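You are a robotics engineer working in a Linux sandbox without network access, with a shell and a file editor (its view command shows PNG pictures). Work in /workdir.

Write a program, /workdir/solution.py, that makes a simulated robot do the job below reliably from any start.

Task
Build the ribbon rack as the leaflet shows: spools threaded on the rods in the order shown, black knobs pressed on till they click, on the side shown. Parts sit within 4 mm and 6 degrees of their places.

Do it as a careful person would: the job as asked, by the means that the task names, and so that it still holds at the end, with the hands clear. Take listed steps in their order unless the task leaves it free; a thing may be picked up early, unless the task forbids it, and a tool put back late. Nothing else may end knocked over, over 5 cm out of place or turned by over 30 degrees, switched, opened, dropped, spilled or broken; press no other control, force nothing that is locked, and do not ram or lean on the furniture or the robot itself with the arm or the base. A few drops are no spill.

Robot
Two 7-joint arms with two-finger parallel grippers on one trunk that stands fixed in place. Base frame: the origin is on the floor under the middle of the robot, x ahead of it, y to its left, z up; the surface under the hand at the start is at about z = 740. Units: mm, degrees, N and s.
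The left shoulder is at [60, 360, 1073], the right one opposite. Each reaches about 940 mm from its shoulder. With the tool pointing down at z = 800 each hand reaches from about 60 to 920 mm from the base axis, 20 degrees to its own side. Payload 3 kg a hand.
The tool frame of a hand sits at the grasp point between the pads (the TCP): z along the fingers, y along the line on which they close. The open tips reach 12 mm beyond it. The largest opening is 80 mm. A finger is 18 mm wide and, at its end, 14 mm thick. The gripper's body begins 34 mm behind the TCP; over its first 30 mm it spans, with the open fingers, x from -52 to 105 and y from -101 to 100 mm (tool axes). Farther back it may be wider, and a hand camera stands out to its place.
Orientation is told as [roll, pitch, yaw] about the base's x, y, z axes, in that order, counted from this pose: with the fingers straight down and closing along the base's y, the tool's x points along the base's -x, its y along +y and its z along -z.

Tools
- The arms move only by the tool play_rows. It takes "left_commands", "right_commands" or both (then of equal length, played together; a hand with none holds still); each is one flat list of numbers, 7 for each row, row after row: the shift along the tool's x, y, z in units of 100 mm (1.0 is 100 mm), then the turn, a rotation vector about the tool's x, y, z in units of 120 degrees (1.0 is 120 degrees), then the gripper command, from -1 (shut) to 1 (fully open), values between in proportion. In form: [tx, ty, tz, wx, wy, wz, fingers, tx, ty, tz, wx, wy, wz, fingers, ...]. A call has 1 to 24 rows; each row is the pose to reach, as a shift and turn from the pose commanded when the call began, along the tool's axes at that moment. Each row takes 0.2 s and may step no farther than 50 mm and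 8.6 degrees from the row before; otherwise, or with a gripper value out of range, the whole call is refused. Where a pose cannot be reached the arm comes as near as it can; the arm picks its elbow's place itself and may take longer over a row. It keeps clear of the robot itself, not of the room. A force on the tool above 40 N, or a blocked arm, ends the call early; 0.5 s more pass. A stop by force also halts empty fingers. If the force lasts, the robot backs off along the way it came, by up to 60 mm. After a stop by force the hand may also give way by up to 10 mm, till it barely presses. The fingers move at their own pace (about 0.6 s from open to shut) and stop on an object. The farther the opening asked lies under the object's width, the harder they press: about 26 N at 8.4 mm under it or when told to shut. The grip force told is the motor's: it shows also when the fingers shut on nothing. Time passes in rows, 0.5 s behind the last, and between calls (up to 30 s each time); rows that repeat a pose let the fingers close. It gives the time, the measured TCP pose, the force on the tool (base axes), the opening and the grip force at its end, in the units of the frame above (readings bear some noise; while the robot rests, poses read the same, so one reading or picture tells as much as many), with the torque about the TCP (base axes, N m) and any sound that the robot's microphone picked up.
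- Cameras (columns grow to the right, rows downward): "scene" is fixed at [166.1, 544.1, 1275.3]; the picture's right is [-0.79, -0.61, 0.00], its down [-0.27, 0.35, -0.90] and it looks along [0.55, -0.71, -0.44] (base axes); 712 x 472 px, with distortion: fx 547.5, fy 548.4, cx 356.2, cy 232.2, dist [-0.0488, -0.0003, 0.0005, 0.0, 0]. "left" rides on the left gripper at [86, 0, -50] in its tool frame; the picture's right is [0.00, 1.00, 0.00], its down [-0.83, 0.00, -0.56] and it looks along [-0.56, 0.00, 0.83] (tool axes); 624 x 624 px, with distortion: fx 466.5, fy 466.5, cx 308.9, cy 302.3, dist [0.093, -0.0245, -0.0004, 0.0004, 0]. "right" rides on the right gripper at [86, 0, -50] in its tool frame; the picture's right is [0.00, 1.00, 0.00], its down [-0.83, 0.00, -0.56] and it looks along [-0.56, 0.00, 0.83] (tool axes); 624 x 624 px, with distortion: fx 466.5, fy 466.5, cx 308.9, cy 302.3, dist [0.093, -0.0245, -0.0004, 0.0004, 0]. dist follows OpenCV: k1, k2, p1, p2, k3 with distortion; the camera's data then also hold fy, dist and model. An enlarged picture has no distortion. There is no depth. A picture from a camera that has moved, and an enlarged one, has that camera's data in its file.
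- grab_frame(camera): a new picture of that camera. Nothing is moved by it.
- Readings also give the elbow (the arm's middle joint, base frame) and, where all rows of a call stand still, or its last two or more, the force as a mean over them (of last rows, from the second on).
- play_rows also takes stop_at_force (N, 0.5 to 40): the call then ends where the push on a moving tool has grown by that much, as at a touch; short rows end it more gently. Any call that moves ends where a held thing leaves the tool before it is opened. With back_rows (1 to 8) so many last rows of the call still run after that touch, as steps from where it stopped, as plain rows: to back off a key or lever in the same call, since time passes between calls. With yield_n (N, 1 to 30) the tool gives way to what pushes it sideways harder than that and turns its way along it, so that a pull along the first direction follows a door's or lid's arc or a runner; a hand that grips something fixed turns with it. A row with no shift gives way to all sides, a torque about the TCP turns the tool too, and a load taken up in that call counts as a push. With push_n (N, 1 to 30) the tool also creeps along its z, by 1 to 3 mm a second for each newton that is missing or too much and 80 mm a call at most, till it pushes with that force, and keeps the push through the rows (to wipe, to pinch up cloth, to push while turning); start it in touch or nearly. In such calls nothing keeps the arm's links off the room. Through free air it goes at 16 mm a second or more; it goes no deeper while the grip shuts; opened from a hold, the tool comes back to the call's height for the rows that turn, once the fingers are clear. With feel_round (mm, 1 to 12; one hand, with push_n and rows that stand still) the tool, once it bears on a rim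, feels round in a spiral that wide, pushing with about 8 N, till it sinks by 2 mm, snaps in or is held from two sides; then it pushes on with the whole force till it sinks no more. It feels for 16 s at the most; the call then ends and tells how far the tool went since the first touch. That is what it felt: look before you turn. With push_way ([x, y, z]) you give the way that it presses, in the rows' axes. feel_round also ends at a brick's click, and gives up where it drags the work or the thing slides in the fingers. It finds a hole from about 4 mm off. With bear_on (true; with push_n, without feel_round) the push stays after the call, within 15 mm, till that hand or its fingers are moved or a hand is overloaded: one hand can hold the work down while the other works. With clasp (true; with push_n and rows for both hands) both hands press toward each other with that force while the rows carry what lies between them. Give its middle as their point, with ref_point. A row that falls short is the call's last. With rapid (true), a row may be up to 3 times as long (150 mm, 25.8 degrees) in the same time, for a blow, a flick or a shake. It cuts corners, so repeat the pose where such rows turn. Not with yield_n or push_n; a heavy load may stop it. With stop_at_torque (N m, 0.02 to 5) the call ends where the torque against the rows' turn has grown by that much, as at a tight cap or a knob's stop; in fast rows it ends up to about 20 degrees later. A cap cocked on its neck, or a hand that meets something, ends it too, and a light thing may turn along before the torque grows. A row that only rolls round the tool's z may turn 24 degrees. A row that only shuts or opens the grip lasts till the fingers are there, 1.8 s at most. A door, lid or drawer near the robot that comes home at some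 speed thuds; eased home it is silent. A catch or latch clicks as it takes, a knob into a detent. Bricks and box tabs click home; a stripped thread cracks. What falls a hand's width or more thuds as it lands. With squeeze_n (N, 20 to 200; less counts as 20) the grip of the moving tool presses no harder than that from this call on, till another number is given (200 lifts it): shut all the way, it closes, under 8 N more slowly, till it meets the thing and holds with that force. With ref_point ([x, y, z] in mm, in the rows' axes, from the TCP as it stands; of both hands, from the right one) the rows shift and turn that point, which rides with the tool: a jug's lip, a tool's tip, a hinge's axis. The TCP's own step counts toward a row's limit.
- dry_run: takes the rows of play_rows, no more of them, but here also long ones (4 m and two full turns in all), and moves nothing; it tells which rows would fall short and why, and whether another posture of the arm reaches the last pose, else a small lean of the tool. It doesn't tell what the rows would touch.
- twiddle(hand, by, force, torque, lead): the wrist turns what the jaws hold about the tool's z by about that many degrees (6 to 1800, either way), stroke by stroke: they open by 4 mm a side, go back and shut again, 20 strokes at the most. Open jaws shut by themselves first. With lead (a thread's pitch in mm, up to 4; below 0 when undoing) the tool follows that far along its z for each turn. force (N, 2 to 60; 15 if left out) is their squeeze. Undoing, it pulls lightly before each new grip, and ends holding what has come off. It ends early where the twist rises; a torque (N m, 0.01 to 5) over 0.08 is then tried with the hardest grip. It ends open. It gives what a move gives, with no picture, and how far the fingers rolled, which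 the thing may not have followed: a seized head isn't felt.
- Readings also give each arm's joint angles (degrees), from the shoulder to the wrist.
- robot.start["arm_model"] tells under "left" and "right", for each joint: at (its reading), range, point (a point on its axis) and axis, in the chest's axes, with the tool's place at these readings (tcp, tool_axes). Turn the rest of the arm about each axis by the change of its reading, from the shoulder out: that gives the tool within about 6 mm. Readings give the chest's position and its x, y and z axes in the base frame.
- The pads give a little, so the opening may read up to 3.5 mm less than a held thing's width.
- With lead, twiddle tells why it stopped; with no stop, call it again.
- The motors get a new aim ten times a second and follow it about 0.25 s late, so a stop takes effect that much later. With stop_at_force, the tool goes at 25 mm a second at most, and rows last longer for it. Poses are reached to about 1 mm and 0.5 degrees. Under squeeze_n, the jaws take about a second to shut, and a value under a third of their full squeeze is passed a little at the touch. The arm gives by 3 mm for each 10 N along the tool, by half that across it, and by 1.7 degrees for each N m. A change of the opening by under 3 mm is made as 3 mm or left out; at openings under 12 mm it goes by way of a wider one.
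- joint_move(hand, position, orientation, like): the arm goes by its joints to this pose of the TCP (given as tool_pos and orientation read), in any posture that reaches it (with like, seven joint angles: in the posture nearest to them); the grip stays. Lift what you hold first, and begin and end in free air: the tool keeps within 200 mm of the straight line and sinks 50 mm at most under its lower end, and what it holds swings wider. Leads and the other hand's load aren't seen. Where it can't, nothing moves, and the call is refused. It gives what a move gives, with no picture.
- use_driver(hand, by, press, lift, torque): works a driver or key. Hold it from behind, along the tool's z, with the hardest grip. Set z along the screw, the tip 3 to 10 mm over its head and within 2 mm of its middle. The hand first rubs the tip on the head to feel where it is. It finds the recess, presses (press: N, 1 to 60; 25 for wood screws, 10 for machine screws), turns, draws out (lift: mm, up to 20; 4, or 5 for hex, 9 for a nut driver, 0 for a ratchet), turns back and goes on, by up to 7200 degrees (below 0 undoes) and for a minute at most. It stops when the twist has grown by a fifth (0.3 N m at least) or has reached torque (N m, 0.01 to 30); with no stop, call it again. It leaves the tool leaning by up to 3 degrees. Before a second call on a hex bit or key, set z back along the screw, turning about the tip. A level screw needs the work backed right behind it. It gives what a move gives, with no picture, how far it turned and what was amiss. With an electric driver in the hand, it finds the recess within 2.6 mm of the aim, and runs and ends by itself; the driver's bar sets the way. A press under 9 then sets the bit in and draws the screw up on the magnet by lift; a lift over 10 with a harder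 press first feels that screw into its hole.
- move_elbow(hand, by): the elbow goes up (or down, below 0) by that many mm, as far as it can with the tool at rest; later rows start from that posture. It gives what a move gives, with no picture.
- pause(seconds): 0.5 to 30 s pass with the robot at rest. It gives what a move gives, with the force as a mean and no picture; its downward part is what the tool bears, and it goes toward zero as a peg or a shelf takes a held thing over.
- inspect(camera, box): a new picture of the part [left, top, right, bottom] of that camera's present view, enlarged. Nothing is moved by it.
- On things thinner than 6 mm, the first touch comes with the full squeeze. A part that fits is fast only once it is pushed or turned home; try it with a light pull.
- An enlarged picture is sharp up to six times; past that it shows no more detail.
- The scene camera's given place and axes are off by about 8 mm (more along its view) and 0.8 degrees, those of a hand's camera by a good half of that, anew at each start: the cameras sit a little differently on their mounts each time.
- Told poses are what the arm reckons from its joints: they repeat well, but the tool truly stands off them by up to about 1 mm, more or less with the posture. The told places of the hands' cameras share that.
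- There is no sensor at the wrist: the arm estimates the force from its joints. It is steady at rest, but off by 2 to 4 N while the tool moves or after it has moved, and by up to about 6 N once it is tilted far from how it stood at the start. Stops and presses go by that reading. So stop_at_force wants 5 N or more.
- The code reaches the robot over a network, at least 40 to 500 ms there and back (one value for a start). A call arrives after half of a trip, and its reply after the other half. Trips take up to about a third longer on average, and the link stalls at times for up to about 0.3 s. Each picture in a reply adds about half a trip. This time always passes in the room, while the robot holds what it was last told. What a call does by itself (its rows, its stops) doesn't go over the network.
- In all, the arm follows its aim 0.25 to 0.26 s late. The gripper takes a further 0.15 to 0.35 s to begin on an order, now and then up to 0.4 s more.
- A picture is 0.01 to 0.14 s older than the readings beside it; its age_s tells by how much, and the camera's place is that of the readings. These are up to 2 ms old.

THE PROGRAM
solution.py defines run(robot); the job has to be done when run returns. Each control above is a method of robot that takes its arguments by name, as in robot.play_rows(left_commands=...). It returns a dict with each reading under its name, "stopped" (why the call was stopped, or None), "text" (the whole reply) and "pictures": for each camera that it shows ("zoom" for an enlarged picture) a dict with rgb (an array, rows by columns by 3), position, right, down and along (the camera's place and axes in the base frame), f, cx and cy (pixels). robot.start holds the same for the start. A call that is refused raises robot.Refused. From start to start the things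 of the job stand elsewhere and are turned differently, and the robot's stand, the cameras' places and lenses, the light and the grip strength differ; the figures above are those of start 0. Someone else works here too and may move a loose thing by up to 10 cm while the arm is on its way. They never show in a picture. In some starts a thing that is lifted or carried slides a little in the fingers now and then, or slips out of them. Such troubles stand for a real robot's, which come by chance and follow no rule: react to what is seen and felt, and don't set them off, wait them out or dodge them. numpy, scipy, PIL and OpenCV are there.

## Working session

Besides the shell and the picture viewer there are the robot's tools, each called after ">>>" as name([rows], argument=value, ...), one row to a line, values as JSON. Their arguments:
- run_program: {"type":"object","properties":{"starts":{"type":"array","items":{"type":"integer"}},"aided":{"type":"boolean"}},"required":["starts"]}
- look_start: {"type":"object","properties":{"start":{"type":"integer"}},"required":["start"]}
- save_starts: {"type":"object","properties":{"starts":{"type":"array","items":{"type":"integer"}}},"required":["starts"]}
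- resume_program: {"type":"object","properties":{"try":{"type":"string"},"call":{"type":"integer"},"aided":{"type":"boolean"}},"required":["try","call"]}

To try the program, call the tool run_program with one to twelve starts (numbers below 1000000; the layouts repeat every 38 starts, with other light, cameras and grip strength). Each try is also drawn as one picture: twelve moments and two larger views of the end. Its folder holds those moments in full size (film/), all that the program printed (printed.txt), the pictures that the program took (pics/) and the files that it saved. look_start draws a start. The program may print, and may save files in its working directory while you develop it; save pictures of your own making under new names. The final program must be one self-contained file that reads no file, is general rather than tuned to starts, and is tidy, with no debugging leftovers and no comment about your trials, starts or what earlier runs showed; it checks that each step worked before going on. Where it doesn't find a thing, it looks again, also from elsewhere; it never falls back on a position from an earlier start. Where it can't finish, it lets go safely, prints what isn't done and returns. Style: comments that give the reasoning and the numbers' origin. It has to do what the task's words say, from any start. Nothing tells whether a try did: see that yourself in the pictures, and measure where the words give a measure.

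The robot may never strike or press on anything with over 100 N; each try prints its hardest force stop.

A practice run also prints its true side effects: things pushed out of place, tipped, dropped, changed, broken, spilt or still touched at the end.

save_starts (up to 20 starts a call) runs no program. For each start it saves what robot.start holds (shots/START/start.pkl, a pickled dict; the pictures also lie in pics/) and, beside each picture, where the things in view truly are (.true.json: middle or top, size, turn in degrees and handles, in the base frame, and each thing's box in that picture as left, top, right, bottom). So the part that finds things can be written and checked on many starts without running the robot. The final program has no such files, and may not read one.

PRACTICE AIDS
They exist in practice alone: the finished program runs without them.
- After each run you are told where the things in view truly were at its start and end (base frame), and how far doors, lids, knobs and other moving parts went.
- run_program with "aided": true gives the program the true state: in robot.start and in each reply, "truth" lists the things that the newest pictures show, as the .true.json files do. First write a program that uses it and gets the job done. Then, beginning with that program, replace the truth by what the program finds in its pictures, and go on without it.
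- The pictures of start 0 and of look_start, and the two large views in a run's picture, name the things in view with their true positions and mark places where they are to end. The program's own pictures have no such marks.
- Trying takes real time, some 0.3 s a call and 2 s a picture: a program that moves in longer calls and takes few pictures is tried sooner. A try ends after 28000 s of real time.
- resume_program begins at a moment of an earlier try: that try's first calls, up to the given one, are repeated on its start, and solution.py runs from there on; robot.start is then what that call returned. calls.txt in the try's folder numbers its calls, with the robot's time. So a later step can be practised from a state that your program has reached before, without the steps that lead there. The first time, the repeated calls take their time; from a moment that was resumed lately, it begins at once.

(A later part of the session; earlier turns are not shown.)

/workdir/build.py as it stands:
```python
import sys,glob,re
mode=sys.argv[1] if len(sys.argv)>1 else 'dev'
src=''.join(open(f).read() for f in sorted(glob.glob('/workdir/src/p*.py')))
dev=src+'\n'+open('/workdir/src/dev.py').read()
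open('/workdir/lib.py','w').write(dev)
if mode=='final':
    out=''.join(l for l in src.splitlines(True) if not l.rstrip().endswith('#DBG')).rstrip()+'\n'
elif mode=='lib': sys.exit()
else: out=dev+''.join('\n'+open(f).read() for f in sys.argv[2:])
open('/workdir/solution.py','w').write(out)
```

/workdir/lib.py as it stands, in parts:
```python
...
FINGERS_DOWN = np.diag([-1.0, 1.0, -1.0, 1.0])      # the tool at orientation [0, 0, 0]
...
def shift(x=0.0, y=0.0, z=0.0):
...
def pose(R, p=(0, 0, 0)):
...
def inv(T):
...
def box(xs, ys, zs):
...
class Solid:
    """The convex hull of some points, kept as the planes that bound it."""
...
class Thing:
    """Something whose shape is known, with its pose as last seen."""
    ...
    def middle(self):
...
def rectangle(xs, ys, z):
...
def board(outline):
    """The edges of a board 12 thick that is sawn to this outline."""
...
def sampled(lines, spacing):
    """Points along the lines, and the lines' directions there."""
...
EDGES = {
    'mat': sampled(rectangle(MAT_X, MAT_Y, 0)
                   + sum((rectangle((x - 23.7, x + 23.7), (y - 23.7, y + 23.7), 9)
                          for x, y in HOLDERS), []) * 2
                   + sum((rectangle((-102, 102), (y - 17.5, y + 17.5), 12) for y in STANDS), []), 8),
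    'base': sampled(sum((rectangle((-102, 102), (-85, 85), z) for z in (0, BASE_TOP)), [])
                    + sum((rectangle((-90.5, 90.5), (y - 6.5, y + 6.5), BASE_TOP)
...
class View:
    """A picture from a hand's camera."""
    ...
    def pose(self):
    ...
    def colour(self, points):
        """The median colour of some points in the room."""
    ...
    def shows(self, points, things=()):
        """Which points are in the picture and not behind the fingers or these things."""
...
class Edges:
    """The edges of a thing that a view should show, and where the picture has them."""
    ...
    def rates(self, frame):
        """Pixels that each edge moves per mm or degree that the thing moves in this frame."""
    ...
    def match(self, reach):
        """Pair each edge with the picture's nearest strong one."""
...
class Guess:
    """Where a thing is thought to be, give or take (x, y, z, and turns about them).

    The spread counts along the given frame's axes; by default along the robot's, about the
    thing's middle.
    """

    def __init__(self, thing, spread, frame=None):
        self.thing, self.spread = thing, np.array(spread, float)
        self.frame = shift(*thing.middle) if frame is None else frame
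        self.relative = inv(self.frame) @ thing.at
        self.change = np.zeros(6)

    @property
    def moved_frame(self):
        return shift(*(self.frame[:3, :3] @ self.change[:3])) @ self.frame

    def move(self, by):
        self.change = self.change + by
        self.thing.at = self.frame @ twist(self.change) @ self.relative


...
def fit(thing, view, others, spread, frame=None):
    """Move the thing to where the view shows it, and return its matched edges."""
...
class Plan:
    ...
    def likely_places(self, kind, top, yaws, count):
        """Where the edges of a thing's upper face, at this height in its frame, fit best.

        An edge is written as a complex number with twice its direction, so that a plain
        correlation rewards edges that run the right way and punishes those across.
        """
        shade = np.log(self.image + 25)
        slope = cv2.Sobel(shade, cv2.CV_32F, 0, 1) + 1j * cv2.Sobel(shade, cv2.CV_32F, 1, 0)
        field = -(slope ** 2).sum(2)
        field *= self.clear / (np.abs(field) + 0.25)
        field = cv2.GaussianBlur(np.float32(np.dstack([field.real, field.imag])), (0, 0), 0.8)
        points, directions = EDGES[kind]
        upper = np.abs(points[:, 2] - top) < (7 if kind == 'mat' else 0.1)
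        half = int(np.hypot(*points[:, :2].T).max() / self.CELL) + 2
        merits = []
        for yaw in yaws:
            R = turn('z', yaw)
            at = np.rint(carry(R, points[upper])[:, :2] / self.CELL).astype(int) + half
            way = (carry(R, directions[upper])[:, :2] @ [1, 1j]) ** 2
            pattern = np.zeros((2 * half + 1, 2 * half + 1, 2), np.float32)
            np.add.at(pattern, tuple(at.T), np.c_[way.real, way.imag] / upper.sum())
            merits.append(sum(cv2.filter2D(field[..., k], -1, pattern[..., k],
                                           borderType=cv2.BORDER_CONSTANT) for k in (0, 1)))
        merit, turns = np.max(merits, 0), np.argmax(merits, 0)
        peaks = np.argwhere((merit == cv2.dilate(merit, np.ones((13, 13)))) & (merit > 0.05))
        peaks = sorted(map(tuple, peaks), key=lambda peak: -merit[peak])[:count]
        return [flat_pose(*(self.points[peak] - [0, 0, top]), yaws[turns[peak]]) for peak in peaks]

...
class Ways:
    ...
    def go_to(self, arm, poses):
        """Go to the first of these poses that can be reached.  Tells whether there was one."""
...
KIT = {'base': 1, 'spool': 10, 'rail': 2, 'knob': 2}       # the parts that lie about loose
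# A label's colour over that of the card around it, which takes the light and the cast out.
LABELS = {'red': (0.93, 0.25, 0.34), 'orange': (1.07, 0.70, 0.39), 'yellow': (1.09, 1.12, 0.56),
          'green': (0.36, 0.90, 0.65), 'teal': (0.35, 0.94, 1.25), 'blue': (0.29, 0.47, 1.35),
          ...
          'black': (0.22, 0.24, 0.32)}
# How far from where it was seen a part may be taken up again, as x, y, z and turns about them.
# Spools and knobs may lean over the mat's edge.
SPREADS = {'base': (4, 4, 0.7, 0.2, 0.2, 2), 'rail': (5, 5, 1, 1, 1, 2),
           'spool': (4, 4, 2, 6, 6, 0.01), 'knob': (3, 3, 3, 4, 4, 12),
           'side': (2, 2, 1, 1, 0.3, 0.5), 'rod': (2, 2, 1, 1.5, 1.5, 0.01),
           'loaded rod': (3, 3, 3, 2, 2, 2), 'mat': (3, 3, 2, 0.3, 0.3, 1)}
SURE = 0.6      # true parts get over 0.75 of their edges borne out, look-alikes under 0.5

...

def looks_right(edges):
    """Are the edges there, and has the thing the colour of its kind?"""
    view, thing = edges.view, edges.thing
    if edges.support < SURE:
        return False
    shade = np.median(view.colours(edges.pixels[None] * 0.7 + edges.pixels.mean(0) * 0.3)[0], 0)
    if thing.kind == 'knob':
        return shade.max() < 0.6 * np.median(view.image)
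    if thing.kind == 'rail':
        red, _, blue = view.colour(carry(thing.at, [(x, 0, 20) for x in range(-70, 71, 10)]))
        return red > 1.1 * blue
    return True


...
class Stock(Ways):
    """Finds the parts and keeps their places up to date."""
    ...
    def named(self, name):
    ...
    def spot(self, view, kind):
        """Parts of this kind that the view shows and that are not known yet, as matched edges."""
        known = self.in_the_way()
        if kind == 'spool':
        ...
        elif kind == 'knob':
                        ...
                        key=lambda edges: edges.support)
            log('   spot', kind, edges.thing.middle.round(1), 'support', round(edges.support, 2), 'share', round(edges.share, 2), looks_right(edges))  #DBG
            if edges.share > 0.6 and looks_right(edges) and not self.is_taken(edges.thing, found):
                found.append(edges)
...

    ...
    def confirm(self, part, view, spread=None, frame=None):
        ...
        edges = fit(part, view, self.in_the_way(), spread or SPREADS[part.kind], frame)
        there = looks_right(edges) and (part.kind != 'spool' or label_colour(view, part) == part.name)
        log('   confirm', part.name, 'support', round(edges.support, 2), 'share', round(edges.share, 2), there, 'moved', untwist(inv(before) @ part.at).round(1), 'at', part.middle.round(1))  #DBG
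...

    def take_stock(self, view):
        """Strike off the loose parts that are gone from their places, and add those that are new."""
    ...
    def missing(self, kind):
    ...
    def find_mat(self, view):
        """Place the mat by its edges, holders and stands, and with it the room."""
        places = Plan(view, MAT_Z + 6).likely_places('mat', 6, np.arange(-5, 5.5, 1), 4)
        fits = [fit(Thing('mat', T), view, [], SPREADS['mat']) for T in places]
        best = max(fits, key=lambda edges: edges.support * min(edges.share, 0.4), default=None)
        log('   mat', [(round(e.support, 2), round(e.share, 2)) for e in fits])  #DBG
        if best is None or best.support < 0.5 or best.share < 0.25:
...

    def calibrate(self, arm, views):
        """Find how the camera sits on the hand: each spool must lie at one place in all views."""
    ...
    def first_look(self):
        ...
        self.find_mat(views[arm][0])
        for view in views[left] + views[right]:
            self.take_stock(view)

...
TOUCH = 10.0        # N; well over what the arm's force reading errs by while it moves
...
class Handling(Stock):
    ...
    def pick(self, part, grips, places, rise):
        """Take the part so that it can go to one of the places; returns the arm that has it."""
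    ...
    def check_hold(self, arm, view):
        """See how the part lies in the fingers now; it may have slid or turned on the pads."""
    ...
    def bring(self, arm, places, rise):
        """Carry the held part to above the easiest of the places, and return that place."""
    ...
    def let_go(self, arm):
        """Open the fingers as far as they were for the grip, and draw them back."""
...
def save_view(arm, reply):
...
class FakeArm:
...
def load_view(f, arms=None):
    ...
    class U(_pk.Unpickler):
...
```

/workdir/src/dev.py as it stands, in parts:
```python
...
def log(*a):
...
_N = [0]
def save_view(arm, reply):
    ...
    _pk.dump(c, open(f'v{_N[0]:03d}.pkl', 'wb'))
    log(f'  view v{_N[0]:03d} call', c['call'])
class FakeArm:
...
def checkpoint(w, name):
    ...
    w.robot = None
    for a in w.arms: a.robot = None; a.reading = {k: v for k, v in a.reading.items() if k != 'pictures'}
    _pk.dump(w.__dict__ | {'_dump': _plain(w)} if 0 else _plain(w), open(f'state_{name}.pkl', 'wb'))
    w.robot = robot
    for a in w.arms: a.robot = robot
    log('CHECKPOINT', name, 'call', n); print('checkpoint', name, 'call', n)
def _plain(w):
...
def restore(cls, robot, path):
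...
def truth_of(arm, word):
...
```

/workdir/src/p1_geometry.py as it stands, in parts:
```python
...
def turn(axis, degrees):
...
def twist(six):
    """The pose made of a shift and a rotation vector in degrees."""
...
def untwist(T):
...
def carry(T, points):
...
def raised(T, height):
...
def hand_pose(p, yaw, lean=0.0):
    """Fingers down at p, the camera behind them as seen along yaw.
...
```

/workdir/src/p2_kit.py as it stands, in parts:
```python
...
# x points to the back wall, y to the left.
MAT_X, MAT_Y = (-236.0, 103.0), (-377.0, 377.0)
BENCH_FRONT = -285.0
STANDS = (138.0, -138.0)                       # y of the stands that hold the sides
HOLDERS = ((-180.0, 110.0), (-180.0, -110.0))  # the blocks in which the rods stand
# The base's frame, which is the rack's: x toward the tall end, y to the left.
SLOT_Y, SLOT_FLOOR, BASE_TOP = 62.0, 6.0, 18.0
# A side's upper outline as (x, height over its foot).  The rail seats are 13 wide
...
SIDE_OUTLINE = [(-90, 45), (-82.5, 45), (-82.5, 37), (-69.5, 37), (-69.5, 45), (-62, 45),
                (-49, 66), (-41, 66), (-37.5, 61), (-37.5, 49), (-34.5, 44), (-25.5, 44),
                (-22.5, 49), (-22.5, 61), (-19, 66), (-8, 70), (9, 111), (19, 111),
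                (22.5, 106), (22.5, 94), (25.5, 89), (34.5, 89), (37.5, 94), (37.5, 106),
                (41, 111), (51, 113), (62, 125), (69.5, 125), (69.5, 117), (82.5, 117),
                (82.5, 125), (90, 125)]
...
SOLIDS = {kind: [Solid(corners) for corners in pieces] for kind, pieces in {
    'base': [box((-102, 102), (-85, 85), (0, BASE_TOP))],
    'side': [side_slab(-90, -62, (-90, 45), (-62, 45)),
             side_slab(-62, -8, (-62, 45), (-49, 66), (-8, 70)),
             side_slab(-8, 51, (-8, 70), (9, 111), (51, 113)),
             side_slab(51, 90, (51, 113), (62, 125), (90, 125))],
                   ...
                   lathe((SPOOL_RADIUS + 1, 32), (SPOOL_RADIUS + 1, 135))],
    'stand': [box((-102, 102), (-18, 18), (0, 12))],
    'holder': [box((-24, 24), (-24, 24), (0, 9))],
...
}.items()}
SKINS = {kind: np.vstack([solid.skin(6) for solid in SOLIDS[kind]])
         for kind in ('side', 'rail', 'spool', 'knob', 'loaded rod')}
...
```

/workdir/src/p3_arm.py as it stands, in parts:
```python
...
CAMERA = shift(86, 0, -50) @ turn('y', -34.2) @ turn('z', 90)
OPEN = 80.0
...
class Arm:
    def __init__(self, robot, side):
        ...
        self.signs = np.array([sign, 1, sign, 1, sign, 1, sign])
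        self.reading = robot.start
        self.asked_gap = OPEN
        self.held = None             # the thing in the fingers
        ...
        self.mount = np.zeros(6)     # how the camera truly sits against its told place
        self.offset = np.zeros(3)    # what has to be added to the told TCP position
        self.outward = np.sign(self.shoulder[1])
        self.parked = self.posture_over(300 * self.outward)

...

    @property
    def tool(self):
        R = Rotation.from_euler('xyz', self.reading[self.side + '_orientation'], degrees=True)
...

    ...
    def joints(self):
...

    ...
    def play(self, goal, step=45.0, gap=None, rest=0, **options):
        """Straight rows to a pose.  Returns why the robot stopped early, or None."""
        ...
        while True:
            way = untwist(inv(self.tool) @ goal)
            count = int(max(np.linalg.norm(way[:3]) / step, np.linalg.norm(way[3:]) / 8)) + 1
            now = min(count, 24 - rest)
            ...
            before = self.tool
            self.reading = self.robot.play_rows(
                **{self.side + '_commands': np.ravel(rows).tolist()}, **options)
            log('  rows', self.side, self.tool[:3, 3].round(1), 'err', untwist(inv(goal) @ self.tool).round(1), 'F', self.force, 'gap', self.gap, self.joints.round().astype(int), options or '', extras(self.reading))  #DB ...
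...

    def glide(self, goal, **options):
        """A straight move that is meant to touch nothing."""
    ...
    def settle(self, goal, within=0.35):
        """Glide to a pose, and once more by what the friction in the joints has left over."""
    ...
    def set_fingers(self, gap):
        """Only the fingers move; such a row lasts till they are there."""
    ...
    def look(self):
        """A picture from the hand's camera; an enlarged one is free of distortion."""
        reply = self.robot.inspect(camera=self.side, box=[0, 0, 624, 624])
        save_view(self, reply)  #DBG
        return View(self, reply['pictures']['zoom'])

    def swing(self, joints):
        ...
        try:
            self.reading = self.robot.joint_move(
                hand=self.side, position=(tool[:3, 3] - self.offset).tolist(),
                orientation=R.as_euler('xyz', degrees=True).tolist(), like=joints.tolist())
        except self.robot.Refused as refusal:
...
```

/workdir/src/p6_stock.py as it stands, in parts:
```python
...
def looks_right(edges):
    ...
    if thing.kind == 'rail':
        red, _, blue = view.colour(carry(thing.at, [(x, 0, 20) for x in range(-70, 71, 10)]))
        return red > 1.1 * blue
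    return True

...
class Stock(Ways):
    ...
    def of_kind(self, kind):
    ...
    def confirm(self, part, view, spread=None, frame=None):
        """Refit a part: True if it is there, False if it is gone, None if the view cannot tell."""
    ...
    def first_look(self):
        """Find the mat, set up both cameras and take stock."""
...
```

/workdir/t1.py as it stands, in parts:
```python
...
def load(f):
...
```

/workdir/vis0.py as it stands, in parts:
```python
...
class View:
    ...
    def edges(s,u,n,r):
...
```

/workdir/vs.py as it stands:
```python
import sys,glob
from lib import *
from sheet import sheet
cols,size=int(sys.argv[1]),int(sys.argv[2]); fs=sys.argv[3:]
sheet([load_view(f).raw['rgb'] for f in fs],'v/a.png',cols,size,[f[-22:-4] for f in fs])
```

```bash
cd /workdir && python3 - <<'E'
s=open('/workdir/src/p3_arm.py').read()
a=s.index("    @property\n    def tool(self):"); b=s.index("    @property\n    def joints")
s=s[:a]+'''    def note(self, reading):
        self.reading = reading
        R = Rotation.from_euler('xyz', reading[self.side + '_orientation'], degrees=True)
        self.tool = pose(R.as_matrix(), reading[self.side + '_tool_pos']) @ FINGERS_DOWN

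'''+s[b:]
s=s.replace("        self.reading = robot.start\n","        self.note(robot.start)\n")
s=s.replace("        self.offset = np.zeros(3)    # what has to be added to the told TCP position\n","        self.offsets = []            # the TCP as pictures tell it, less the TCP as moves tell it\n")
s=s.replace("""            self.reading = self.robot.play_rows(
                **{self.side + '_commands': np.ravel(rows).tolist()}, **options)""","""            self.note(self.robot.play_rows(
                **{self.side + '_commands': np.ravel(rows).tolist()}, **options))""")
s=s.replace("""        self.reading = self.robot.play_rows(
            **{self.side + '_commands': [0.0] * 6 + [2 * self.asked_gap / OPEN - 1]})""","""        self.note(self.robot.play_rows(
            **{self.side + '_commands': [0.0] * 6 + [2 * self.asked_gap / OPEN - 1]}))""")
s=s.replace("""            self.reading = self.robot.joint_move(
                hand=self.side, position=(tool[:3, 3] - self.offset).tolist(),
                orientation=R.as_euler('xyz', degrees=True).tolist(), like=joints.tolist())""","""            self.note(self.robot.joint_move(
                hand=self.side, position=tool[:3, 3].tolist(),
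                orientation=R.as_euler('xyz', degrees=True).tolist(), like=joints.tolist()))""")
s=s.replace("""        save_view(self, reply)  #DBG
        return View(self, reply['pictures']['zoom'])""","""        picture = reply['pictures']['zoom']
        # The camera's told pose is finer than the tool's, but stands off it by a fixed bit.
        axes = Rotation.from_matrix(np.c_[picture['right'], picture['down'], picture['along']])
        seen = pose(axes.as_matrix(), picture['position']) @ inv(CAMERA)
        self.offsets.append(seen[:3, 3] - self.reading[self.side + '_tool_pos'])
        self.tool = shift(*-np.median(self.offsets, 0)) @ seen
        save_view(self, reply)  #DBG
        return View(self, picture)""")
open('/workdir/src/p3_arm.py','w').write(s)
s=open('/workdir/src/p4_vision.py').read()
s=s.replace("""by default along the robot's, about the
    thing's middle.""","""by default along the thing's own, about
    its middle.""")
s=s.replace("self.frame = shift(*thing.middle) if frame is None else frame","self.frame = pose(thing.at[:3, :3], thing.middle) if frame is None else frame")
open('/workdir/src/p4_vision.py','w').write(s)
s=open('/workdir/src/p6_stock.py').read()
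s=s.replace("'rail': (5, 5, 1, 1, 1, 2)","'rail': (9, 4, 1, 1, 1, 2)").replace("'knob': (3, 3, 3, 4, 4, 12)","'knob': (3, 3, 3, 4, 12, 0.01)")
open('/workdir/src/p6_stock.py','w').write(s)
E
python3 build.py lib; cat > dims.py <<'E'
import sys,glob,time,pickle,json
import lib
from lib import *
lib.log=lambda *a:None
class R: pass
def world(run,n=11):
    s=int(run.split('start')[1])%38
    r=R(); r.start=pickle.load(open('/workdir/shots/%d/start.pkl'%s,'rb'))
    w=Stock(r); arms={}
    V=[load_view(f,arms) for f in sorted(glob.glob(run+'/v*.pkl'))[:n]]
    for v in V:
        c=v.raw; U,_,W=np.linalg.svd(np.array([c['right'],c['down'],c['along']]).T); T=pose(U@W,c['position'])@inv(CAMERA); v.tool=pose(T[:3,:3],v.tool[:3,3])
    w.find_mat(V[0])
    for side,a in arms.items(): w.calibrate(a,[v for v in V if v.arm is a])
    w.find_mat(V[0])
    return w,V
def lines(edges,acc):
    P,D=EDGES[edges.thing.kind]
    if not len(edges.points): return
    edges.match(4); R=edges.rates(edges.thing.at)[:,:3]; m=edges.misses
    for p,r,mi,wt in zip(edges.points,R,m,edges.weights):
        k=np.abs(P-p).sum(1).argmin(); d=D[k]
        if wt<.7: continue
        foot=p-d*(p@d); ax=np.abs(d).argmax()
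        key=(ax,)+tuple(np.round(foot,1)+0.0) if np.abs(d).max()>.999 else ('s',)+tuple(np.round(foot,0))
        acc.setdefault(key,[]).append((*r,mi))
if __name__=='__main__':
    acc={k:{} for k in('mat','base')}
    for run in sys.argv[1:]:
        w,V=world(run)
        for v in V: w.take_stock(v)
        for v in V:
            for t in [Thing('mat',w.mat.at),w.named('base')[0]]:
                if Edges(v,t,w.parts).share>.3:
                    e=fit(t,v,w.parts,(1,1,.3,.05,.05,.3)); lines(e,acc[t.kind])
    for k,a in acc.items():
        for key in sorted(a):
            A=np.array(a[key]); j=1-key[0]
            if len(A)>8: print(k,[float(x) for x in key],len(A),'off mm',np.round(np.percentile(A[:,3]/A[:,j],[25,50,75]),2))
E
python3 dims.py runs/008_start0 runs/009_start2
```

```text
mat [0.0, 0.0, -377.0, 0.0] 76 off mm [-0.13 -0.06 -0.03]
mat [0.0, 0.0, -155.5, 12.0] 80 off mm [0.26 0.4  2.46]
mat [0.0, 0.0, -133.7, 9.0] 58 off mm [-0.7   0.    0.62]
mat [0.0, 0.0, -120.5, 12.0] 107 off mm [-0.94 -0.29  0.29]
mat [0.0, 0.0, -86.3, 9.0] 62 off mm [0.38 0.87 1.68]
mat [0.0, 0.0, 86.3, 9.0] 60 off mm [-0.57  0.64  0.78]
mat [0.0, 0.0, 120.5, 12.0] 136 off mm [-0.48 -0.06  0.81]
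mat [0.0, 0.0, 133.7, 9.0] 68 off mm [0.71 1.13 1.52]
mat [0.0, 0.0, 155.5, 12.0] 122 off mm [-0.85 -0.38 -0.22]
mat [0.0, 0.0, 377.0, 0.0] 20 off mm [2.85 3.09 3.18]
mat [1.0, -236.0, 0.0, 0.0] 442 off mm [-0.08  0.02  0.18]
mat [1.0, -203.7, 0.0, 9.0] 152 off mm [-0.95 -0.79 -0.66]
mat [1.0, -156.3, 0.0, 9.0] 138 off mm [-0.37 -0.05  0.2 ]
mat [1.0, -102.0, 0.0, 12.0] 59 off mm [1.46 2.89 3.14]
mat [1.0, 102.0, 0.0, 12.0] 16 off mm [-4.77 -4.33  1.78]
mat [1.0, 103.0, 0.0, 0.0] 297 off mm [0.26 0.86 1.67]
base [0.0, 0.0, -85.0, 0.0] 85 off mm [0.63 0.69 0.89]
base [0.0, 0.0, -85.0, 18.0] 406 off mm [-0.17  0.05  0.18]
base [0.0, 0.0, -68.5, 18.0] 376 off mm [-0.17 -0.07  0.08]
base [0.0, 0.0, -55.5, 18.0] 365 off mm [-0.68 -0.35 -0.05]
base [0.0, 0.0, 55.5, 18.0] 358 off mm [0.1  0.29 0.7 ]
base [0.0, 0.0, 68.5, 18.0] 352 off mm [0.04 0.21 0.43]
base [0.0, 0.0, 85.0, 0.0] 171 off mm [-2.43 -1.99 -0.7 ]
base [0.0, 0.0, 85.0, 18.0] 371 off mm [-0.93 -0.41 -0.04]
base [1.0, -102.0, 0.0, 0.0] 216 off mm [-0.25 -0.02  0.29]
base [1.0, -102.0, 0.0, 18.0] 243 off mm [-0.09  0.03  0.13]
base [1.0, -90.5, 0.0, 18.0] 35 off mm [-0.92 -0.67 -0.48]
base [1.0, 90.5, 0.0, 18.0] 44 off mm [-0.24  0.02  0.33]
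base [1.0, 102.0, 0.0, 18.0] 325 off mm [-0.15  0.06  0.27]
```

```bash
cd /workdir && python3 - <<'E'
s=open('/workdir/src/p2_kit.py').read()
s=s.replace("MAT_X, MAT_Y = (-236.0, 103.0), (-377.0, 377.0)","MAT_X, MAT_Y = (-236.0, 104.0), (-377.5, 379.5)")
s=s.replace("'stand': [box((-102, 102), (-18, 18), (0, 12))]","'stand': [box((-99, 99), (-17.3, 17.3), (0, 12))]")
s=s.replace("SKINS = {","""# The mat as it is laid out at the start.
SOLIDS['layout'] = [Solid(solid.corners + (0, y, 0))
                    for solid in SOLIDS['side'] + SOLIDS['stand'] for y in STANDS]
SKINS = {""")
open('/workdir/src/p2_kit.py','w').write(s)
s=open('/workdir/src/p4_vision.py').read()
a=s.index("    'mat': sampled("); b=s.index("    'base': sampled")
s=s[:a]+'''    'layout': sampled(rectangle(MAT_X, MAT_Y, 0)
                      + sum((rectangle((x - 24, x + 24), (y - 24, y + 24), 9) for x, y in HOLDERS), []) * 3
                      + sum((rectangle((-99, 99), (y - 17.3, y + 17.3), 12) for y in STANDS), [])
                      + [np.add(line, (0, y, 0)) for line in board(SIDE_OUTLINE) for y in STANDS], 8),
'''+s[b:]
s=s.replace("(7 if kind == 'mat' else 0.1)","(7 if kind == 'layout' else 0.1)")
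open('/workdir/src/p4_vision.py','w').write(s)
s=open('/workdir/src/p6_stock.py').read()
s=s.replace("likely_places('mat', 6","likely_places('layout', 6").replace("fit(Thing('mat', T), view, [], SPREADS['mat'])","fit(Thing('layout', T), view, [], SPREADS['layout'])").replace("'mat': (3, 3, 2, 0.3, 0.3, 1)","'layout': (4, 4, 4, 0.4, 0.4, 1)")
s=s.replace("SURE = 0.6      # true parts get over 0.75 of their edges borne out, look-alikes under 0.5","""# The share of edges borne out: a part in plain view has over 0.8, a look-alike up to 0.65.
SURE, LIKELY = 0.72, 0.55""")
s=s.replace("def looks_right(edges):","def looks_right(edges, least):").replace("    if edges.support < SURE:","    if edges.support < least:")
s=s.replace("looks_right(edges))  #DBG","looks_right(edges, SURE))  #DBG").replace("edges.share > 0.6 and looks_right(edges) and","edges.share > 0.6 and looks_right(edges, SURE) and").replace("there = looks_right(edges) and","there = looks_right(edges, LIKELY) and")
s=s.replace("[(round(e.support, 2), round(e.share, 2)) for e in fits]","np.round([(e.support, e.share) for e in fits], 2).tolist()")
a=s.index("LABELS = {"); b=s.index("# How far from where")
s=s[:a]+'''LABELS = {'red': (0.88, 0.27, 0.36), 'orange': (1.07, 0.74, 0.47), 'yellow': (1.10, 1.14, 0.65),
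          'green': (0.36, 0.83, 0.56), 'teal': (0.30, 0.93, 1.19), 'blue': (0.28, 0.46, 1.21),
          'purple': (0.52, 0.31, 1.09), 'pink': (1.11, 0.87, 1.35), 'white': (1.16, 1.34, 1.77),
          'black': (0.20, 0.22, 0.28)}
'''+s[b:]
s=s.replace("""        for view in views[left] + views[right]:
            self.take_stock(view)""","""        for pair in itertools.zip_longest(views[left], views[right]):
            for view in filter(None, pair):
                self.take_stock(view)""")
open('/workdir/src/p6_stock.py','w').write(s)
E
cat > t2.py <<'E'
import sys,glob,time,pickle
import lib
from dims import *
from sheet import sheet
for run in sys.argv[1:]:
    L=[]; lib.log=lambda *a:L.append(' '.join(map(str,a)))
    w,V=world(run)
    for v in V: w.take_stock(v)
    print(run,[w.missing(k) for k in KIT]); print('\n'.join(l for l in L if ' mat ' in l or 'found rail' in l or 'found knob' in l or ('spot rail' in l or 'spot knob' in l) and float(l.split('support')[1].split()[0])>.6 or 'confirm' in l and 'True' not in l))
E
python3 build.py lib; python3 t2.py runs/008_start0 runs/009_start2
```

```text
runs/008_start0 [0, 0, 0, 0]
   mat [[0.82, 0.63], [0.47, 0.64], [0.44, 0.61], [0.38, 0.62]]
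   mat [[0.8, 0.65], [0.46, 0.65], [0.42, 0.65], [0.26, 0.69]]
   spot rail [799.7  49.7 758.9] support 0.96 share 1.0 True
   spot rail [884.4 -98.9 759. ] support 0.67 share 0.8 False
   spot rail [885.4 -87.9 758.2] support 0.65 share 0.71 False
   found rail [799.7  49.7 758.9] -1.9
   spot knob [ 609.4 -201.   761.2] support 0.79 share 1.0 True
   spot knob [ 524.5 -129.1  752.3] support 0.94 share 1.0 True
   found knob [ 609.4 -201.   761.2] -138.0
   found knob [ 524.5 -129.1  752.3] -133.1
   spot rail [885.  -99.1 759.1] support 0.66 share 0.8 False
   spot rail [517.9 -25.7 759. ] support 0.68 share 1.0 False
   spot rail [885.7  96.5 759. ] support 0.75 share 0.44 True
   spot rail [886.1 -87.8 758.1] support 0.64 share 0.71 False
   spot rail [885.6  81.5 759. ] support 0.75 share 0.44 True
   spot rail [ 800.4 -329.7  758.4] support 0.92 share 1.0 True
   spot rail [ 800.7 -329.3  757.9] support 0.92 share 1.0 True
   found rail [ 800.4 -329.7  758.4] 2.1
runs/009_start2 [0, 0, 0, 0]
   mat [[0.72, 0.71], [0.41, 0.65], [0.51, 0.5], [0.41, 0.64]]
   mat [[0.77, 0.65], [0.51, 0.49], [0.39, 0.64], [0.35, 0.63]]
   spot rail [792.8 147.5 759.2] support 0.84 share 0.61 True
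   spot rail [900.9  20.6 758.9] support 0.62 share 0.82 False
   found rail [792.8 147.5 759.2] -0.9
   spot knob [595.5 -31.5 760.7] support 0.88 share 1.0 True
   spot knob [535.1  -1.7 752.1] support 0.8 share 1.0 True
   spot knob [ 834.5 -306.8  768.3] support 0.73 share 0.57 False
   found knob [595.5 -31.5 760.7] -29.4
   found knob [535.1  -1.7 752.1] 33.2
   spot rail [901.4  19.8 758.7] support 0.61 share 0.83 False
   spot rail [898.2 226.3 759. ] support 0.61 share 0.93 False
   spot rail [546.8 133.  759. ] support 0.65 share 0.93 False
   spot rail [719.4 331.1 759. ] support 0.63 share 1.0 False
   spot rail [898.3 198.9 760.2] support 0.67 share 0.57 False
   spot rail [ 797.3 -232.7  758.4] support 0.9 share 1.0 True
   spot rail [ 794.2 -233.   759.3] support 0.73 share 1.0 True
   found rail [ 797.3 -232.7  758.4] 3.0
```

```bash
cd /workdir && python3 - <<'E'
s=open('/workdir/src/p6_stock.py').read()
s=s.replace("""        red, _, blue = view.colour(carry(thing.at, [(x, 0, 20) for x in range(-70, 71, 10)]))
        return red > 1.1 * blue
""","""        # Wooden, and unlike a strip of the bench it does not run on beyond its ends.
        top = view.colour(carry(thing.at, [(x, 0, 20) for x in range(-70, 71, 10)]))
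        ends = [carry(thing.at, [(end * 72, 0, 20), (end * 90, 0, 20)]) for end in (1, -1)]
        steps = [np.log((view.colour(end[:1]) + 10) / (view.colour(end[1:]) + 10))
                 for end in ends if view.shows(end).all()]
        return top[0] > 1.05 * top[2] and all(np.linalg.norm(step) > 0.15 for step in steps)
""")
open('/workdir/src/p6_stock.py','w').write(s)
E
cat > src/p8_steps.py <<'E'
# --------------------------------------------------------------------------
# The leaflet's steps
# --------------------------------------------------------------------------

class Builder(Handling):
    @property
    def base(self):
        return self.named('base')[0]

    def seat(self, arm, place, depth):
        """Lower the held part into a seat with half a millimetre of play all round."""
        part = arm.held
        for height in (depth + 4,):
            arm.settle(raised(self.base.at @ place, height) @ inv(arm.in_hand))
            view = arm.look()
            self.check_hold(arm, view)
            self.confirm(self.base, view, (1, 1, 0.5, 0.1, 0.1, 0.4))
            arm.settle(raised(self.base.at @ place, height) @ inv(arm.in_hand))
        goal = self.base.at @ place @ inv(arm.in_hand)
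        stopped = arm.play(raised(goal, -3), step=3, stop_at_force=TOUCH)
        log('seat', stopped, 'left', (arm.tool[:3, 3] - goal[:3, 3]).round(2))  #DBG

    def fit_side(self, side, y):
        place = shift(0, y, SLOT_FLOOR)
        arm = self.pick(side, side_grips, [(0, self.base.at @ place)], 50)
        aside = shift(y=-np.sign(y) * 28)
        self.bring(arm, [(0, self.base.at @ place @ aside @ shift(z=20))], 30)
        view = arm.look()
        self.check_hold(arm, view)
        self.confirm(self.base, view)
        self.seat(arm, place, BASE_TOP - SLOT_FLOOR)
        return arm
E
cat > x2.py <<'E'
def run(robot):
    w=Builder(robot)
    w.first_look()
    checkpoint(w,'survey')
    arm=w.fit_side(w.of_kind('side')[0],SLOT_Y)
    arm.look()
    checkpoint(w,'side1')
    w.let_go(arm); arm.look()
    arm=w.fit_side(w.of_kind('side')[1],-SLOT_Y)
    arm.look()
    checkpoint(w,'side2')
    w.let_go(arm); arm.look()
E
python3 build.py dev x2.py; python3 -c "import solution"
```

```text
(no output)
```

>>> run_program(starts=[2], aided=true)

```text
start 2: the program ran to its end; ended at 120 s after 75 calls; force stops 0; side effects: none; picture: runs/010_start2/film.png
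truly, at the start (base frame, mm): ribbon rack base middle [765.0, -43.0, 758.0], turned -89.0 degrees; notched rack side middle [788.0, 95.0, 811.0], turned -89.0 degrees; cross rail middle [793.0, 147.0, 759.0], turned -1.0 degrees; ribbon rod middle [609.0, 65.0, 822.0], turned -89.0 degrees; small red ribbon spool middle [760.0, -301.0, 759.0], turned -89.0 degrees; small orange ribbon spool middle [715.0, 222.0, 759.0], turned 9.0 degrees; small yellow ribbon spool middle [633.0, -276.0, 759.0], turned 94.0 degrees; small green ribbon spool middle [610.0, 184.0, 759.0], turned 49.0 degrees; small teal ribbon spool middle [854.0, -300.0, 759.0], turned -89.0 degrees; notched rack side middle [792.0, -181.0, 811.0], turned -89.0 degrees; cross rail middle [797.0, -233.0, 759.0], turned 3.0 degrees; ribbon rod middle [611.0, -155.0, 822.0], turned -89.0 degrees; small blue ribbon spool middle [848.0, 216.0, 759.0], turned -89.0 degrees; small purple ribbon spool middle [650.0, -360.0, 759.0], turned 175.0 degrees; small pink ribbon spool middle [620.0, 286.0, 759.0], turned 92.0 degrees; small white ribbon spool middle [738.0, -389.0, 759.0], turned 124.0 degrees
truly, at the end (base frame, mm): ribbon rack base middle [765.0, -43.0, 758.0], turned -89.0 degrees; notched rack side middle [764.0, 19.0, 815.0], turned -89.0 degrees; cross rail middle [793.0, 147.0, 759.0], turned -1.0 degrees; ribbon rod middle [609.0, 65.0, 822.0], turned -89.0 degrees; small red ribbon spool middle [760.0, -301.0, 759.0], turned -89.0 degrees; small orange ribbon spool middle [715.0, 222.0, 759.0], turned 9.0 degrees; small yellow ribbon spool middle [633.0, -276.0, 759.0], turned 94.0 degrees; small green ribbon spool middle [610.0, 184.0, 759.0], turned 49.0 degrees; small teal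 ribbon spool middle [854.0, -300.0, 759.0], turned -89.0 degrees; notched rack side middle [766.0, -106.0, 815.0], turned -89.0 degrees; cross rail middle [797.0, -233.0, 759.0], turned 3.0 degrees; ribbon rod middle [611.0, -155.0, 822.0], turned -89.0 degrees; small blue ribbon spool middle [848.0, 216.0, 759.0], turned -89.0 degrees; small purple ribbon spool middle [650.0, -360.0, 759.0], turned 175.0 degrees; small pink ribbon spool middle [620.0, 286.0, 759.0], turned 92.0 degrees; small white ribbon spool middle [738.0, -389.0, 759.0], turned 124.0 degrees
checkpoint survey call 29
checkpoint side1 call 49
checkpoint side2 call 73
```

```bash
cd /workdir; sed -n '/CHECKPOINT survey/,$p' runs/010_start2/log.txt | grep -v "ratio\|spot " | cut -c1-330; python3 vs.py 6 310 runs/010_start2/v01[2-9].pkl runs/010_start2/v02*.pkl
```

```text
CHECKPOINT survey call 29
pick side left cost 0.67 grip 10 [ 13.   0.  93.   0. 170.   0.] t 27.3
  swing right [ 590.5 -408.   997.3] err [-0.3 -0.5 -0.6 -0.1 -0.   0.2] gap 79.9 [ -7   6   1 122   3  59   3] dq 1.6 t 54.8 
  swing right [ 449.5 -462.5 1029.7] err [ 0.5  0.1  0.3 -0.1  0.1  0. ] gap 79.9 [-16 -22   1 148   1  54 -15] dq 0.9 t 56.6 
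  fingers left 34 -> 34.0 grip 0.0 F [-0.7  0.5 -0.2] 
  swing left [ 584.9  269.2 1053.7] err [-0.8 -0.6 -0.5  0.   0.1  0.1] gap 34.0 [  9  -4   2 127  -2  52  12] dq 2.3 t 60.2 
  swing left [ 668.7   95.6 1036.2] err [ 0.   0.2 -0.3  0.   0.1  0.1] gap 34.0 [ 25  17  -1 103  -5  51  28] dq 0.3 t 61.9 
  swing left [789.1  95.7 916.1] err [-0.3  0.3 -0.2  0.1  0.2  0.1] gap 34.0 [21 46 -1 75 -4 50 23] dq 0.3 t 63.7 
  view v012 call 36
   confirm side support 0.91 share 0.85 True moved [-0.7 -0.4 -0.3  0.1  0.  -0. ] at [788.2  94.8 811.2]
   confirm blue support 0.93 share 1.0 True moved [-1.  -0.5  1.  -0.1  0.   0. ] at [847.1 215.4 759.4]
  rows left [793.5  94.2 886.2] err [-0.1 -0.5 -0.1 -0.1 -0.2 -0.3] F [-1.2  0.3 -0.1] gap 34.0 [22 49 -1 74 -4 48 24]  
  rows left [801.5  95.1 842.3] err [-0.4  0.2 -0.5 -0.1 -0.2  0.2] F [-2.4 -0.4  0.7] gap 34.0 [21 55 -1 71 -4 45 24] {'stop_at_force': 10.0} 
  fingers left 0 -> 11.8 grip 37.7 F [-3.9  0.1  1.3] 
  rows left [801.4  95.6 877. ] err [-0.   0.4 -0.7  0.   0.   0. ] F [-0.2 -0.3 -1.6] gap 11.8 [21 52 -1 71 -4 48 23]  
  view v013 call 41
   hold side support 0.84 share 0.56 moved [-0.95 -0.11 -0.72 -0.2   0.1   0.19]
  swing left [776.9  -8.7 897.6] err [ 0.3  0.1  0.6 -0.1  0.3 -0.1] gap 11.8 [29 56 -1 61 -5 55 31] dq 1.3 t 72.9 
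  view v014 call 43
   hold side support 0.83 share 0.56 moved [-0.07  0.03 -0.1  -0.07  0.17 -0.05]
   confirm base support 0.99 share 0.57 True moved [-0.2 -0.1 -0.8 -0.1  0.1 -0.1] at [764.5 -43.3 757.8]
  rows left [776.7  19.5 863.1] err [-0.   0.3  0.1 -0.  -0.1  0.1] F [-1.3  0.  -0.7] gap 11.8 [27 54 -1 68 -5 48 30]  
  view v015 call 45
   hold side support 0.84 share 0.56 moved [-0.14  0.01  0.14 -0.03  0.16 -0.02]
   confirm base support 1.0 share 0.28 True moved [ 0.1 -0.3 -0.1  0.   0.   0.1] at [764.6 -43.6 757.7]
  rows left [776.7  19.3 863.1] err [-0.2  0.4  0.2  0.1  0.1  0.3] F [-1.1 -0.1 -0.2] gap 11.8 [27 54 -1 68 -5 48 30]  
  rows left [776.7  18.  863.7] err [-0.3 -0.9 -0.4  0.   0.1 -0.2] F [-1.3 -0.1 -0.4] gap 11.8 [27 54 -1 68 -5 48 30]  
  rows left [776.2  18.9 846.2] err [-0.1 -0.  -1.9 -0.3  0.1 -0.2] F [-1.4 -1.2  2.1] gap 11.8 [27 56 -1 68 -5 47 30] {'stop_at_force': 10.0} 
seat None left [-0.25 -0.03 -1.07]
  view v016 call 49
CHECKPOINT side1 call 49
  fingers left 34 -> 34.0 grip 0.0 F [-2.2 -0.3 -0.7] 
  rows left [762.6  19.4 918.2] err [ 0.  -0.3 -0.6  0.  -0.1  0. ] F [0.3 0.7 0. ] gap 34.0 [28 47 -1 73 -5 50 31]  
  view v017 call 52
pick side right cost 0.0 grip 0 [ 13.   0.  93.   0. 180.   0.] t 56.6
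  swing left [ 661.   239.3 1028.7] err [-0.1  0.2 -0.1  0.  -0.2 -0.1] gap 34.0 [ 15  11  -3 112  -2  52  14] dq 2.0 t 87.1 
  swing left [ 449.6  377.3 1029.1] err [ 0.4 -0.1  0.9  0.2 -0.1 -0.1] gap 34.0 [ -1 -25  -2 151  -1  54  -2] dq 0.4 t 89.2 
  fingers right 34 -> 33.7 grip 0.1 F [-0.5  1.  -1.3] 
  swing right [ 461.6 -351.   843.7] err [ 0.4 -0.   0.6  0.2 -0.3 -0. ] gap 33.7 [-15  19   9 131  14  67   4] dq 0.8 t 94.6 
  swing right [ 664.2 -296.7  868.1] err [-0.1  0.2 -0.   0.1  0.  -0.1] gap 33.7 [-1 34  6 98  6 66  9] dq 0.7 t 96.7 
  swing right [ 805.4 -180.3  917. ] err [-0.   0.1 -0.  -0.1  0.1  0. ] gap 33.7 [13 50  1 65  0 65 13] dq 0.2 t 98.6 
  view v018 call 59
   confirm side support 0.81 share 0.82 True moved [-1.7 -0.  -0.2  0.2  0.  -0. ] at [ 790.7 -180.9  811.3]
   confirm rail support 0.84 share 0.84 True moved [-0.3  0.  -0.5  0.2  0.1 -0. ] at [ 797.4 -233.3  757.4]
   confirm teal support 0.96 share 1.0 True moved [-0.7  0.4 -0.3  0.2  0.4  0. ] at [ 853.2 -300.   759.2]
  rows right [ 803.8 -180.9  886.7] err [-0.1  0.1  0.1  0.  -0.   0. ] F [-0.7 -1.2  0.2] gap 33.7 [13 52  1 66  0 62 13]  
  rows right [ 803.2 -181.   841.8] err [ 0.5 -0.1  0.   0.  -0.   0. ] F [-2.1  0.6 -0.4] gap 33.7 [13 56  1 66  0 58 13] {'stop_at_force': 10.0} 
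  fingers right 0 -> 11.8 grip 38.2 F [-3.   0.5  0.1] 
  rows right [ 803.3 -180.7  876.1] err [-0.2  0.3  0.9  0.   0.   0. ] F [ 0.5  0.4 -0.8] gap 11.8 [13 53  1 67  0 61 13]  
  view v019 call 64
   hold side support 0.75 share 0.5 moved [ 0.31 -0.35  0.95 -0.22  0.01  0.05]
  swing right [778.4 -76.9 898.9] err [-0.2  0.2 -0.2 -0.  -0.1  0.1] gap 11.8 [21 53  1 62 -2 65 22] dq 2.5 t 107.9 
  view v020 call 66
   hold side support 0.77 share 0.5 moved [-0.15  0.02  0.2  -0.05  0.48 -0.04]
   confirm base support 0.84 share 0.48 True moved [-0.5  0.4  0.8  0.2 -0.1  0. ] at [764.1 -43.3 758.6]
  rows right [ 778.2 -105.2  865.1] err [-0.4 -0.   0.4 -0.2  0.3 -0.4] F [ 0.5 -1.4 -2.4] gap 11.8 [20 53 -1 68  1 59 18]  
  rows right [ 777.5 -104.4  866.5] err [ 0.3  0.8 -1.   0.2 -0.1  0.1] F [ 0.4 -0.5 -1.8] gap 11.8 [20 52 -1 69  0 59 19]  
  view v021 call 69
   hold side support 0.8 share 0.5 moved [ 0.02  0.   -0.05 -0.06 -0.08 -0.05]
   confirm base support 0.97 share 0.2 True moved [-0.6  0.9 -0.1 -0.   0.  -0.2] at [763.5 -42.4 758.5]
  rows right [ 778.1 -105.7  865.6] err [-0.3 -0.5 -0.1  0.1 -0.2  0.1] F [ 0.5 -0.4 -1.5] gap 11.8 [20 53 -1 68  0 58 19]  
  rows right [ 777.7 -104.8  865. ] err [ 0.1  0.4  0.5 -0.3  0.2  0.1] F [ 1.2 -0.1  0.3] gap 11.8 [20 53 -1 68  1 59 19]  
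  rows right [ 777.5 -105.   846.7] err [ 0.3  0.2 -0.2 -0.1 -0.  -0. ] F [ 0.2  0.6 -1.6] gap 11.8 [20 54 -1 68  1 57 19] {'stop_at_force': 10.0} 
seat None left [-0.29  0.18 -2.75]
  view v022 call 73
CHECKPOINT side2 call 73
  fingers right 34 -> 34.0 grip 0.1 F [ 1.6 -0.6 -1.3] 
  rows right [ 777.3 -105.2  921.9] err [-0.1 -0.5 -0.4  0.   0.   0. ] F [-0.3  1.1 -1.4] gap 34.0 [20 48 -1 68  0 64 19]  
  view v023 call 76
```

View /workdir/v/a.png

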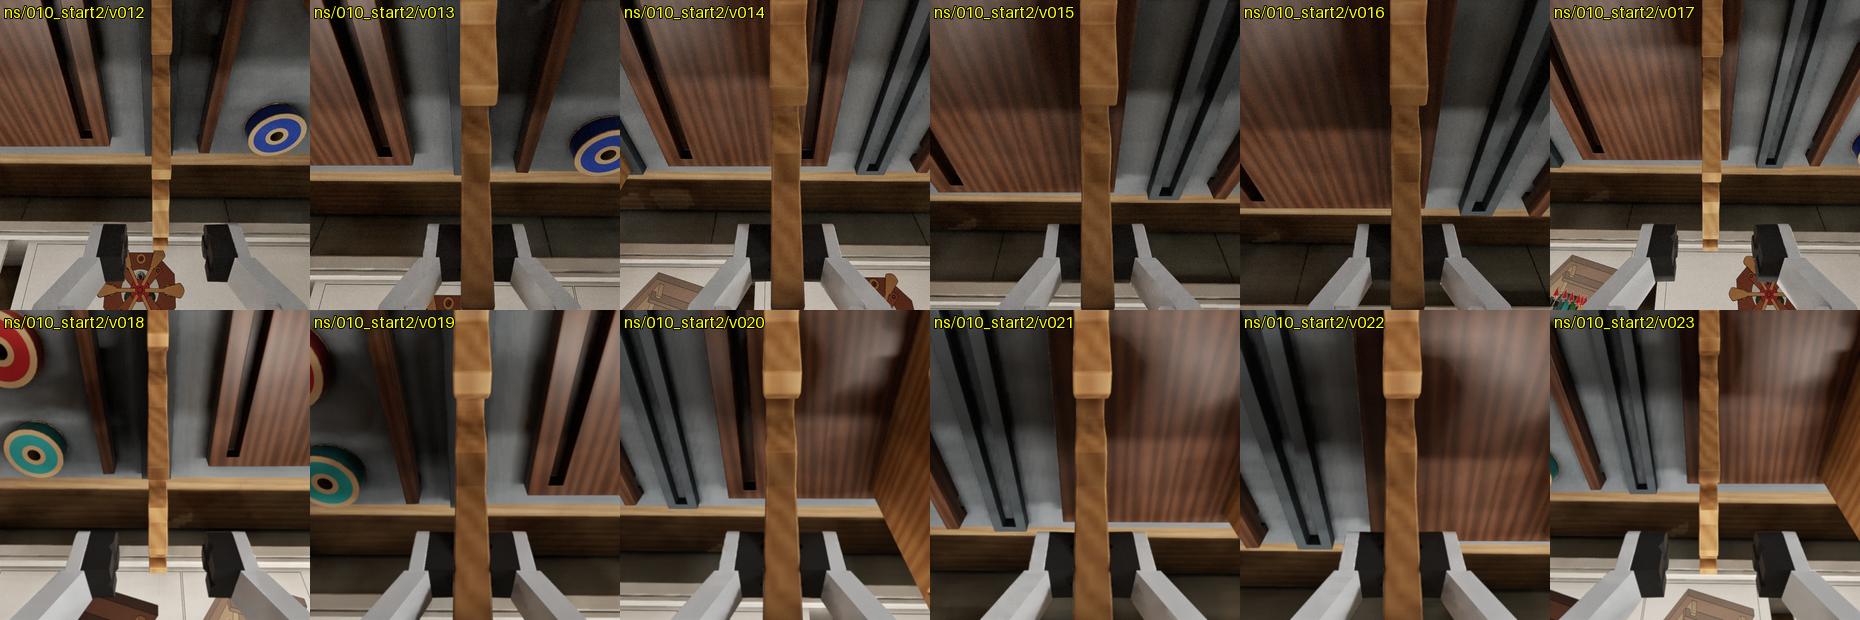

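```bash
cd /workdir && python3 - <<'E'
s=open('/workdir/src/p2_kit.py').read()
s=s.replace("SLOT_Y, SLOT_FLOOR, BASE_TOP = 62.0, 6.0, 18.0","SLOT_Y, SLOT_FLOOR, BASE_TOP = 62.25, 4.0, 18.0")
open('/workdir/src/p2_kit.py','w').write(s)
s=open('/workdir/src/p3_arm.py').read()
s=s.replace('''    def note(self, reading):
        self.reading = reading
        R = Rotation.from_euler('xyz', reading[self.side + '_orientation'], degrees=True)
        self.tool = pose(R.as_matrix(), reading[self.side + '_tool_pos']) @ FINGERS_DOWN
''','''    def note(self, reading, aim=None):
        """Rows count from the last aim; where that was not reached, from the hand's own pose."""
        self.reading = reading
        R = Rotation.from_euler('xyz', reading[self.side + '_orientation'], degrees=True)
        self.tool = pose(R.as_matrix(), reading[self.side + '_tool_pos']) @ FINGERS_DOWN
        short = reading['stopped'] or any('out of reach' in key for key in reading)
        self.aim = self.tool if aim is None or short else aim
''')
s=s.replace("way = untwist(inv(self.tool) @ goal)\n            count","way = untwist(inv(self.aim) @ goal)\n            count")
s=s.replace("""np.ravel(rows).tolist()}, **options))""","""np.ravel(rows).tolist()}, **options),
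                self.aim @ twist(way * now / count))""")
s=s.replace("""[2 * self.asked_gap / OPEN - 1]}))""","""[2 * self.asked_gap / OPEN - 1]}), self.aim)""")
s=s.replace("like=joints.tolist()))","like=joints.tolist()), tool)")
s=s.replace("        save_view(self, reply)  #DBG\n","        save_view(self, reply)  #DBG\n")
open('/workdir/src/p3_arm.py','w').write(s)
s=open('/workdir/src/dev.py').read()
s=s.replace("log(f'  view v{_N[0]:03d} call', c['call'])","d = untwist(arm.tool @ inv(arm.aim)); log(f'  view v{_N[0]:03d} call', c['call'], 'seen-aim', (arm.tool[:3, 3] - arm.aim[:3, 3]).round(2), d[3:].round(2))")
s=s.replace("    for a in w.arms: a.robot = robot\n    return w","    for a in w.arms:\n        a.robot = robot\n        if not hasattr(a, 'aim'): a.aim = a.tool\n    return w")
open('/workdir/src/dev.py','w').write(s)
E
cat > x3.py <<'E'
def run(robot):
    w=restore(Builder,robot,'/workdir/runs/010_start2/state_survey.pkl')
    L,R=w.arms; arm=R
    B=w.base.at
    # repeatability of rows against the aim
    w.go_to(arm,[B@hand_pose((-20,0,90),0)]); arm.look()
    T=arm.aim
    for d in [(0,0,-10),(0.4,0,-10),(0.4,0.4,-10),(0,0,-10),(10,10,-10),(0,0,-10),(0,0,0)]:
        arm.glide(shift(*d)@T,rest=1); arm.look()
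    # press and drag
    arm.glide(B@hand_pose((-20,0,18+12+5),0))
    arm.play(B@hand_pose((-20,0,18+12-4),0),step=3,stop_at_force=8)
    log(truth_of(arm,'base'))
    arm.play(shift(-15,0,0)@arm.aim,step=3,push_n=10)
    log(truth_of(arm,'base'))
    arm.play(shift(0,12,0)@arm.aim@turn('z',5),step=2,push_n=10)
    log(truth_of(arm,'base'))
    arm.glide(raised(arm.aim,80)); w.confirm(w.base,arm.look(),(15,15,1,.2,.2,5))
    # feel for the leaflet
    arm.set_fingers(0)
    M=w.mat.at
    for y in (-60,):
      w.go_to(arm,[M@hand_pose((60,y,200),0,60)])
      for z in (200,160):
        arm.glide(M@hand_pose((95,y,z),0,60))
        arm.play(M@hand_pose((150,y,z),0,60),step=3,stop_at_force=6)
        log('LEAFLET',z,carry(inv(M)@arm.tool,[(9,0,12),(-9,0,12)]))
        arm.look()
        arm.glide(M@hand_pose((95,y,z),0,60))
E
python3 build.py dev x3.py; python3 -c "import solution"
```

```text
(no output)
```

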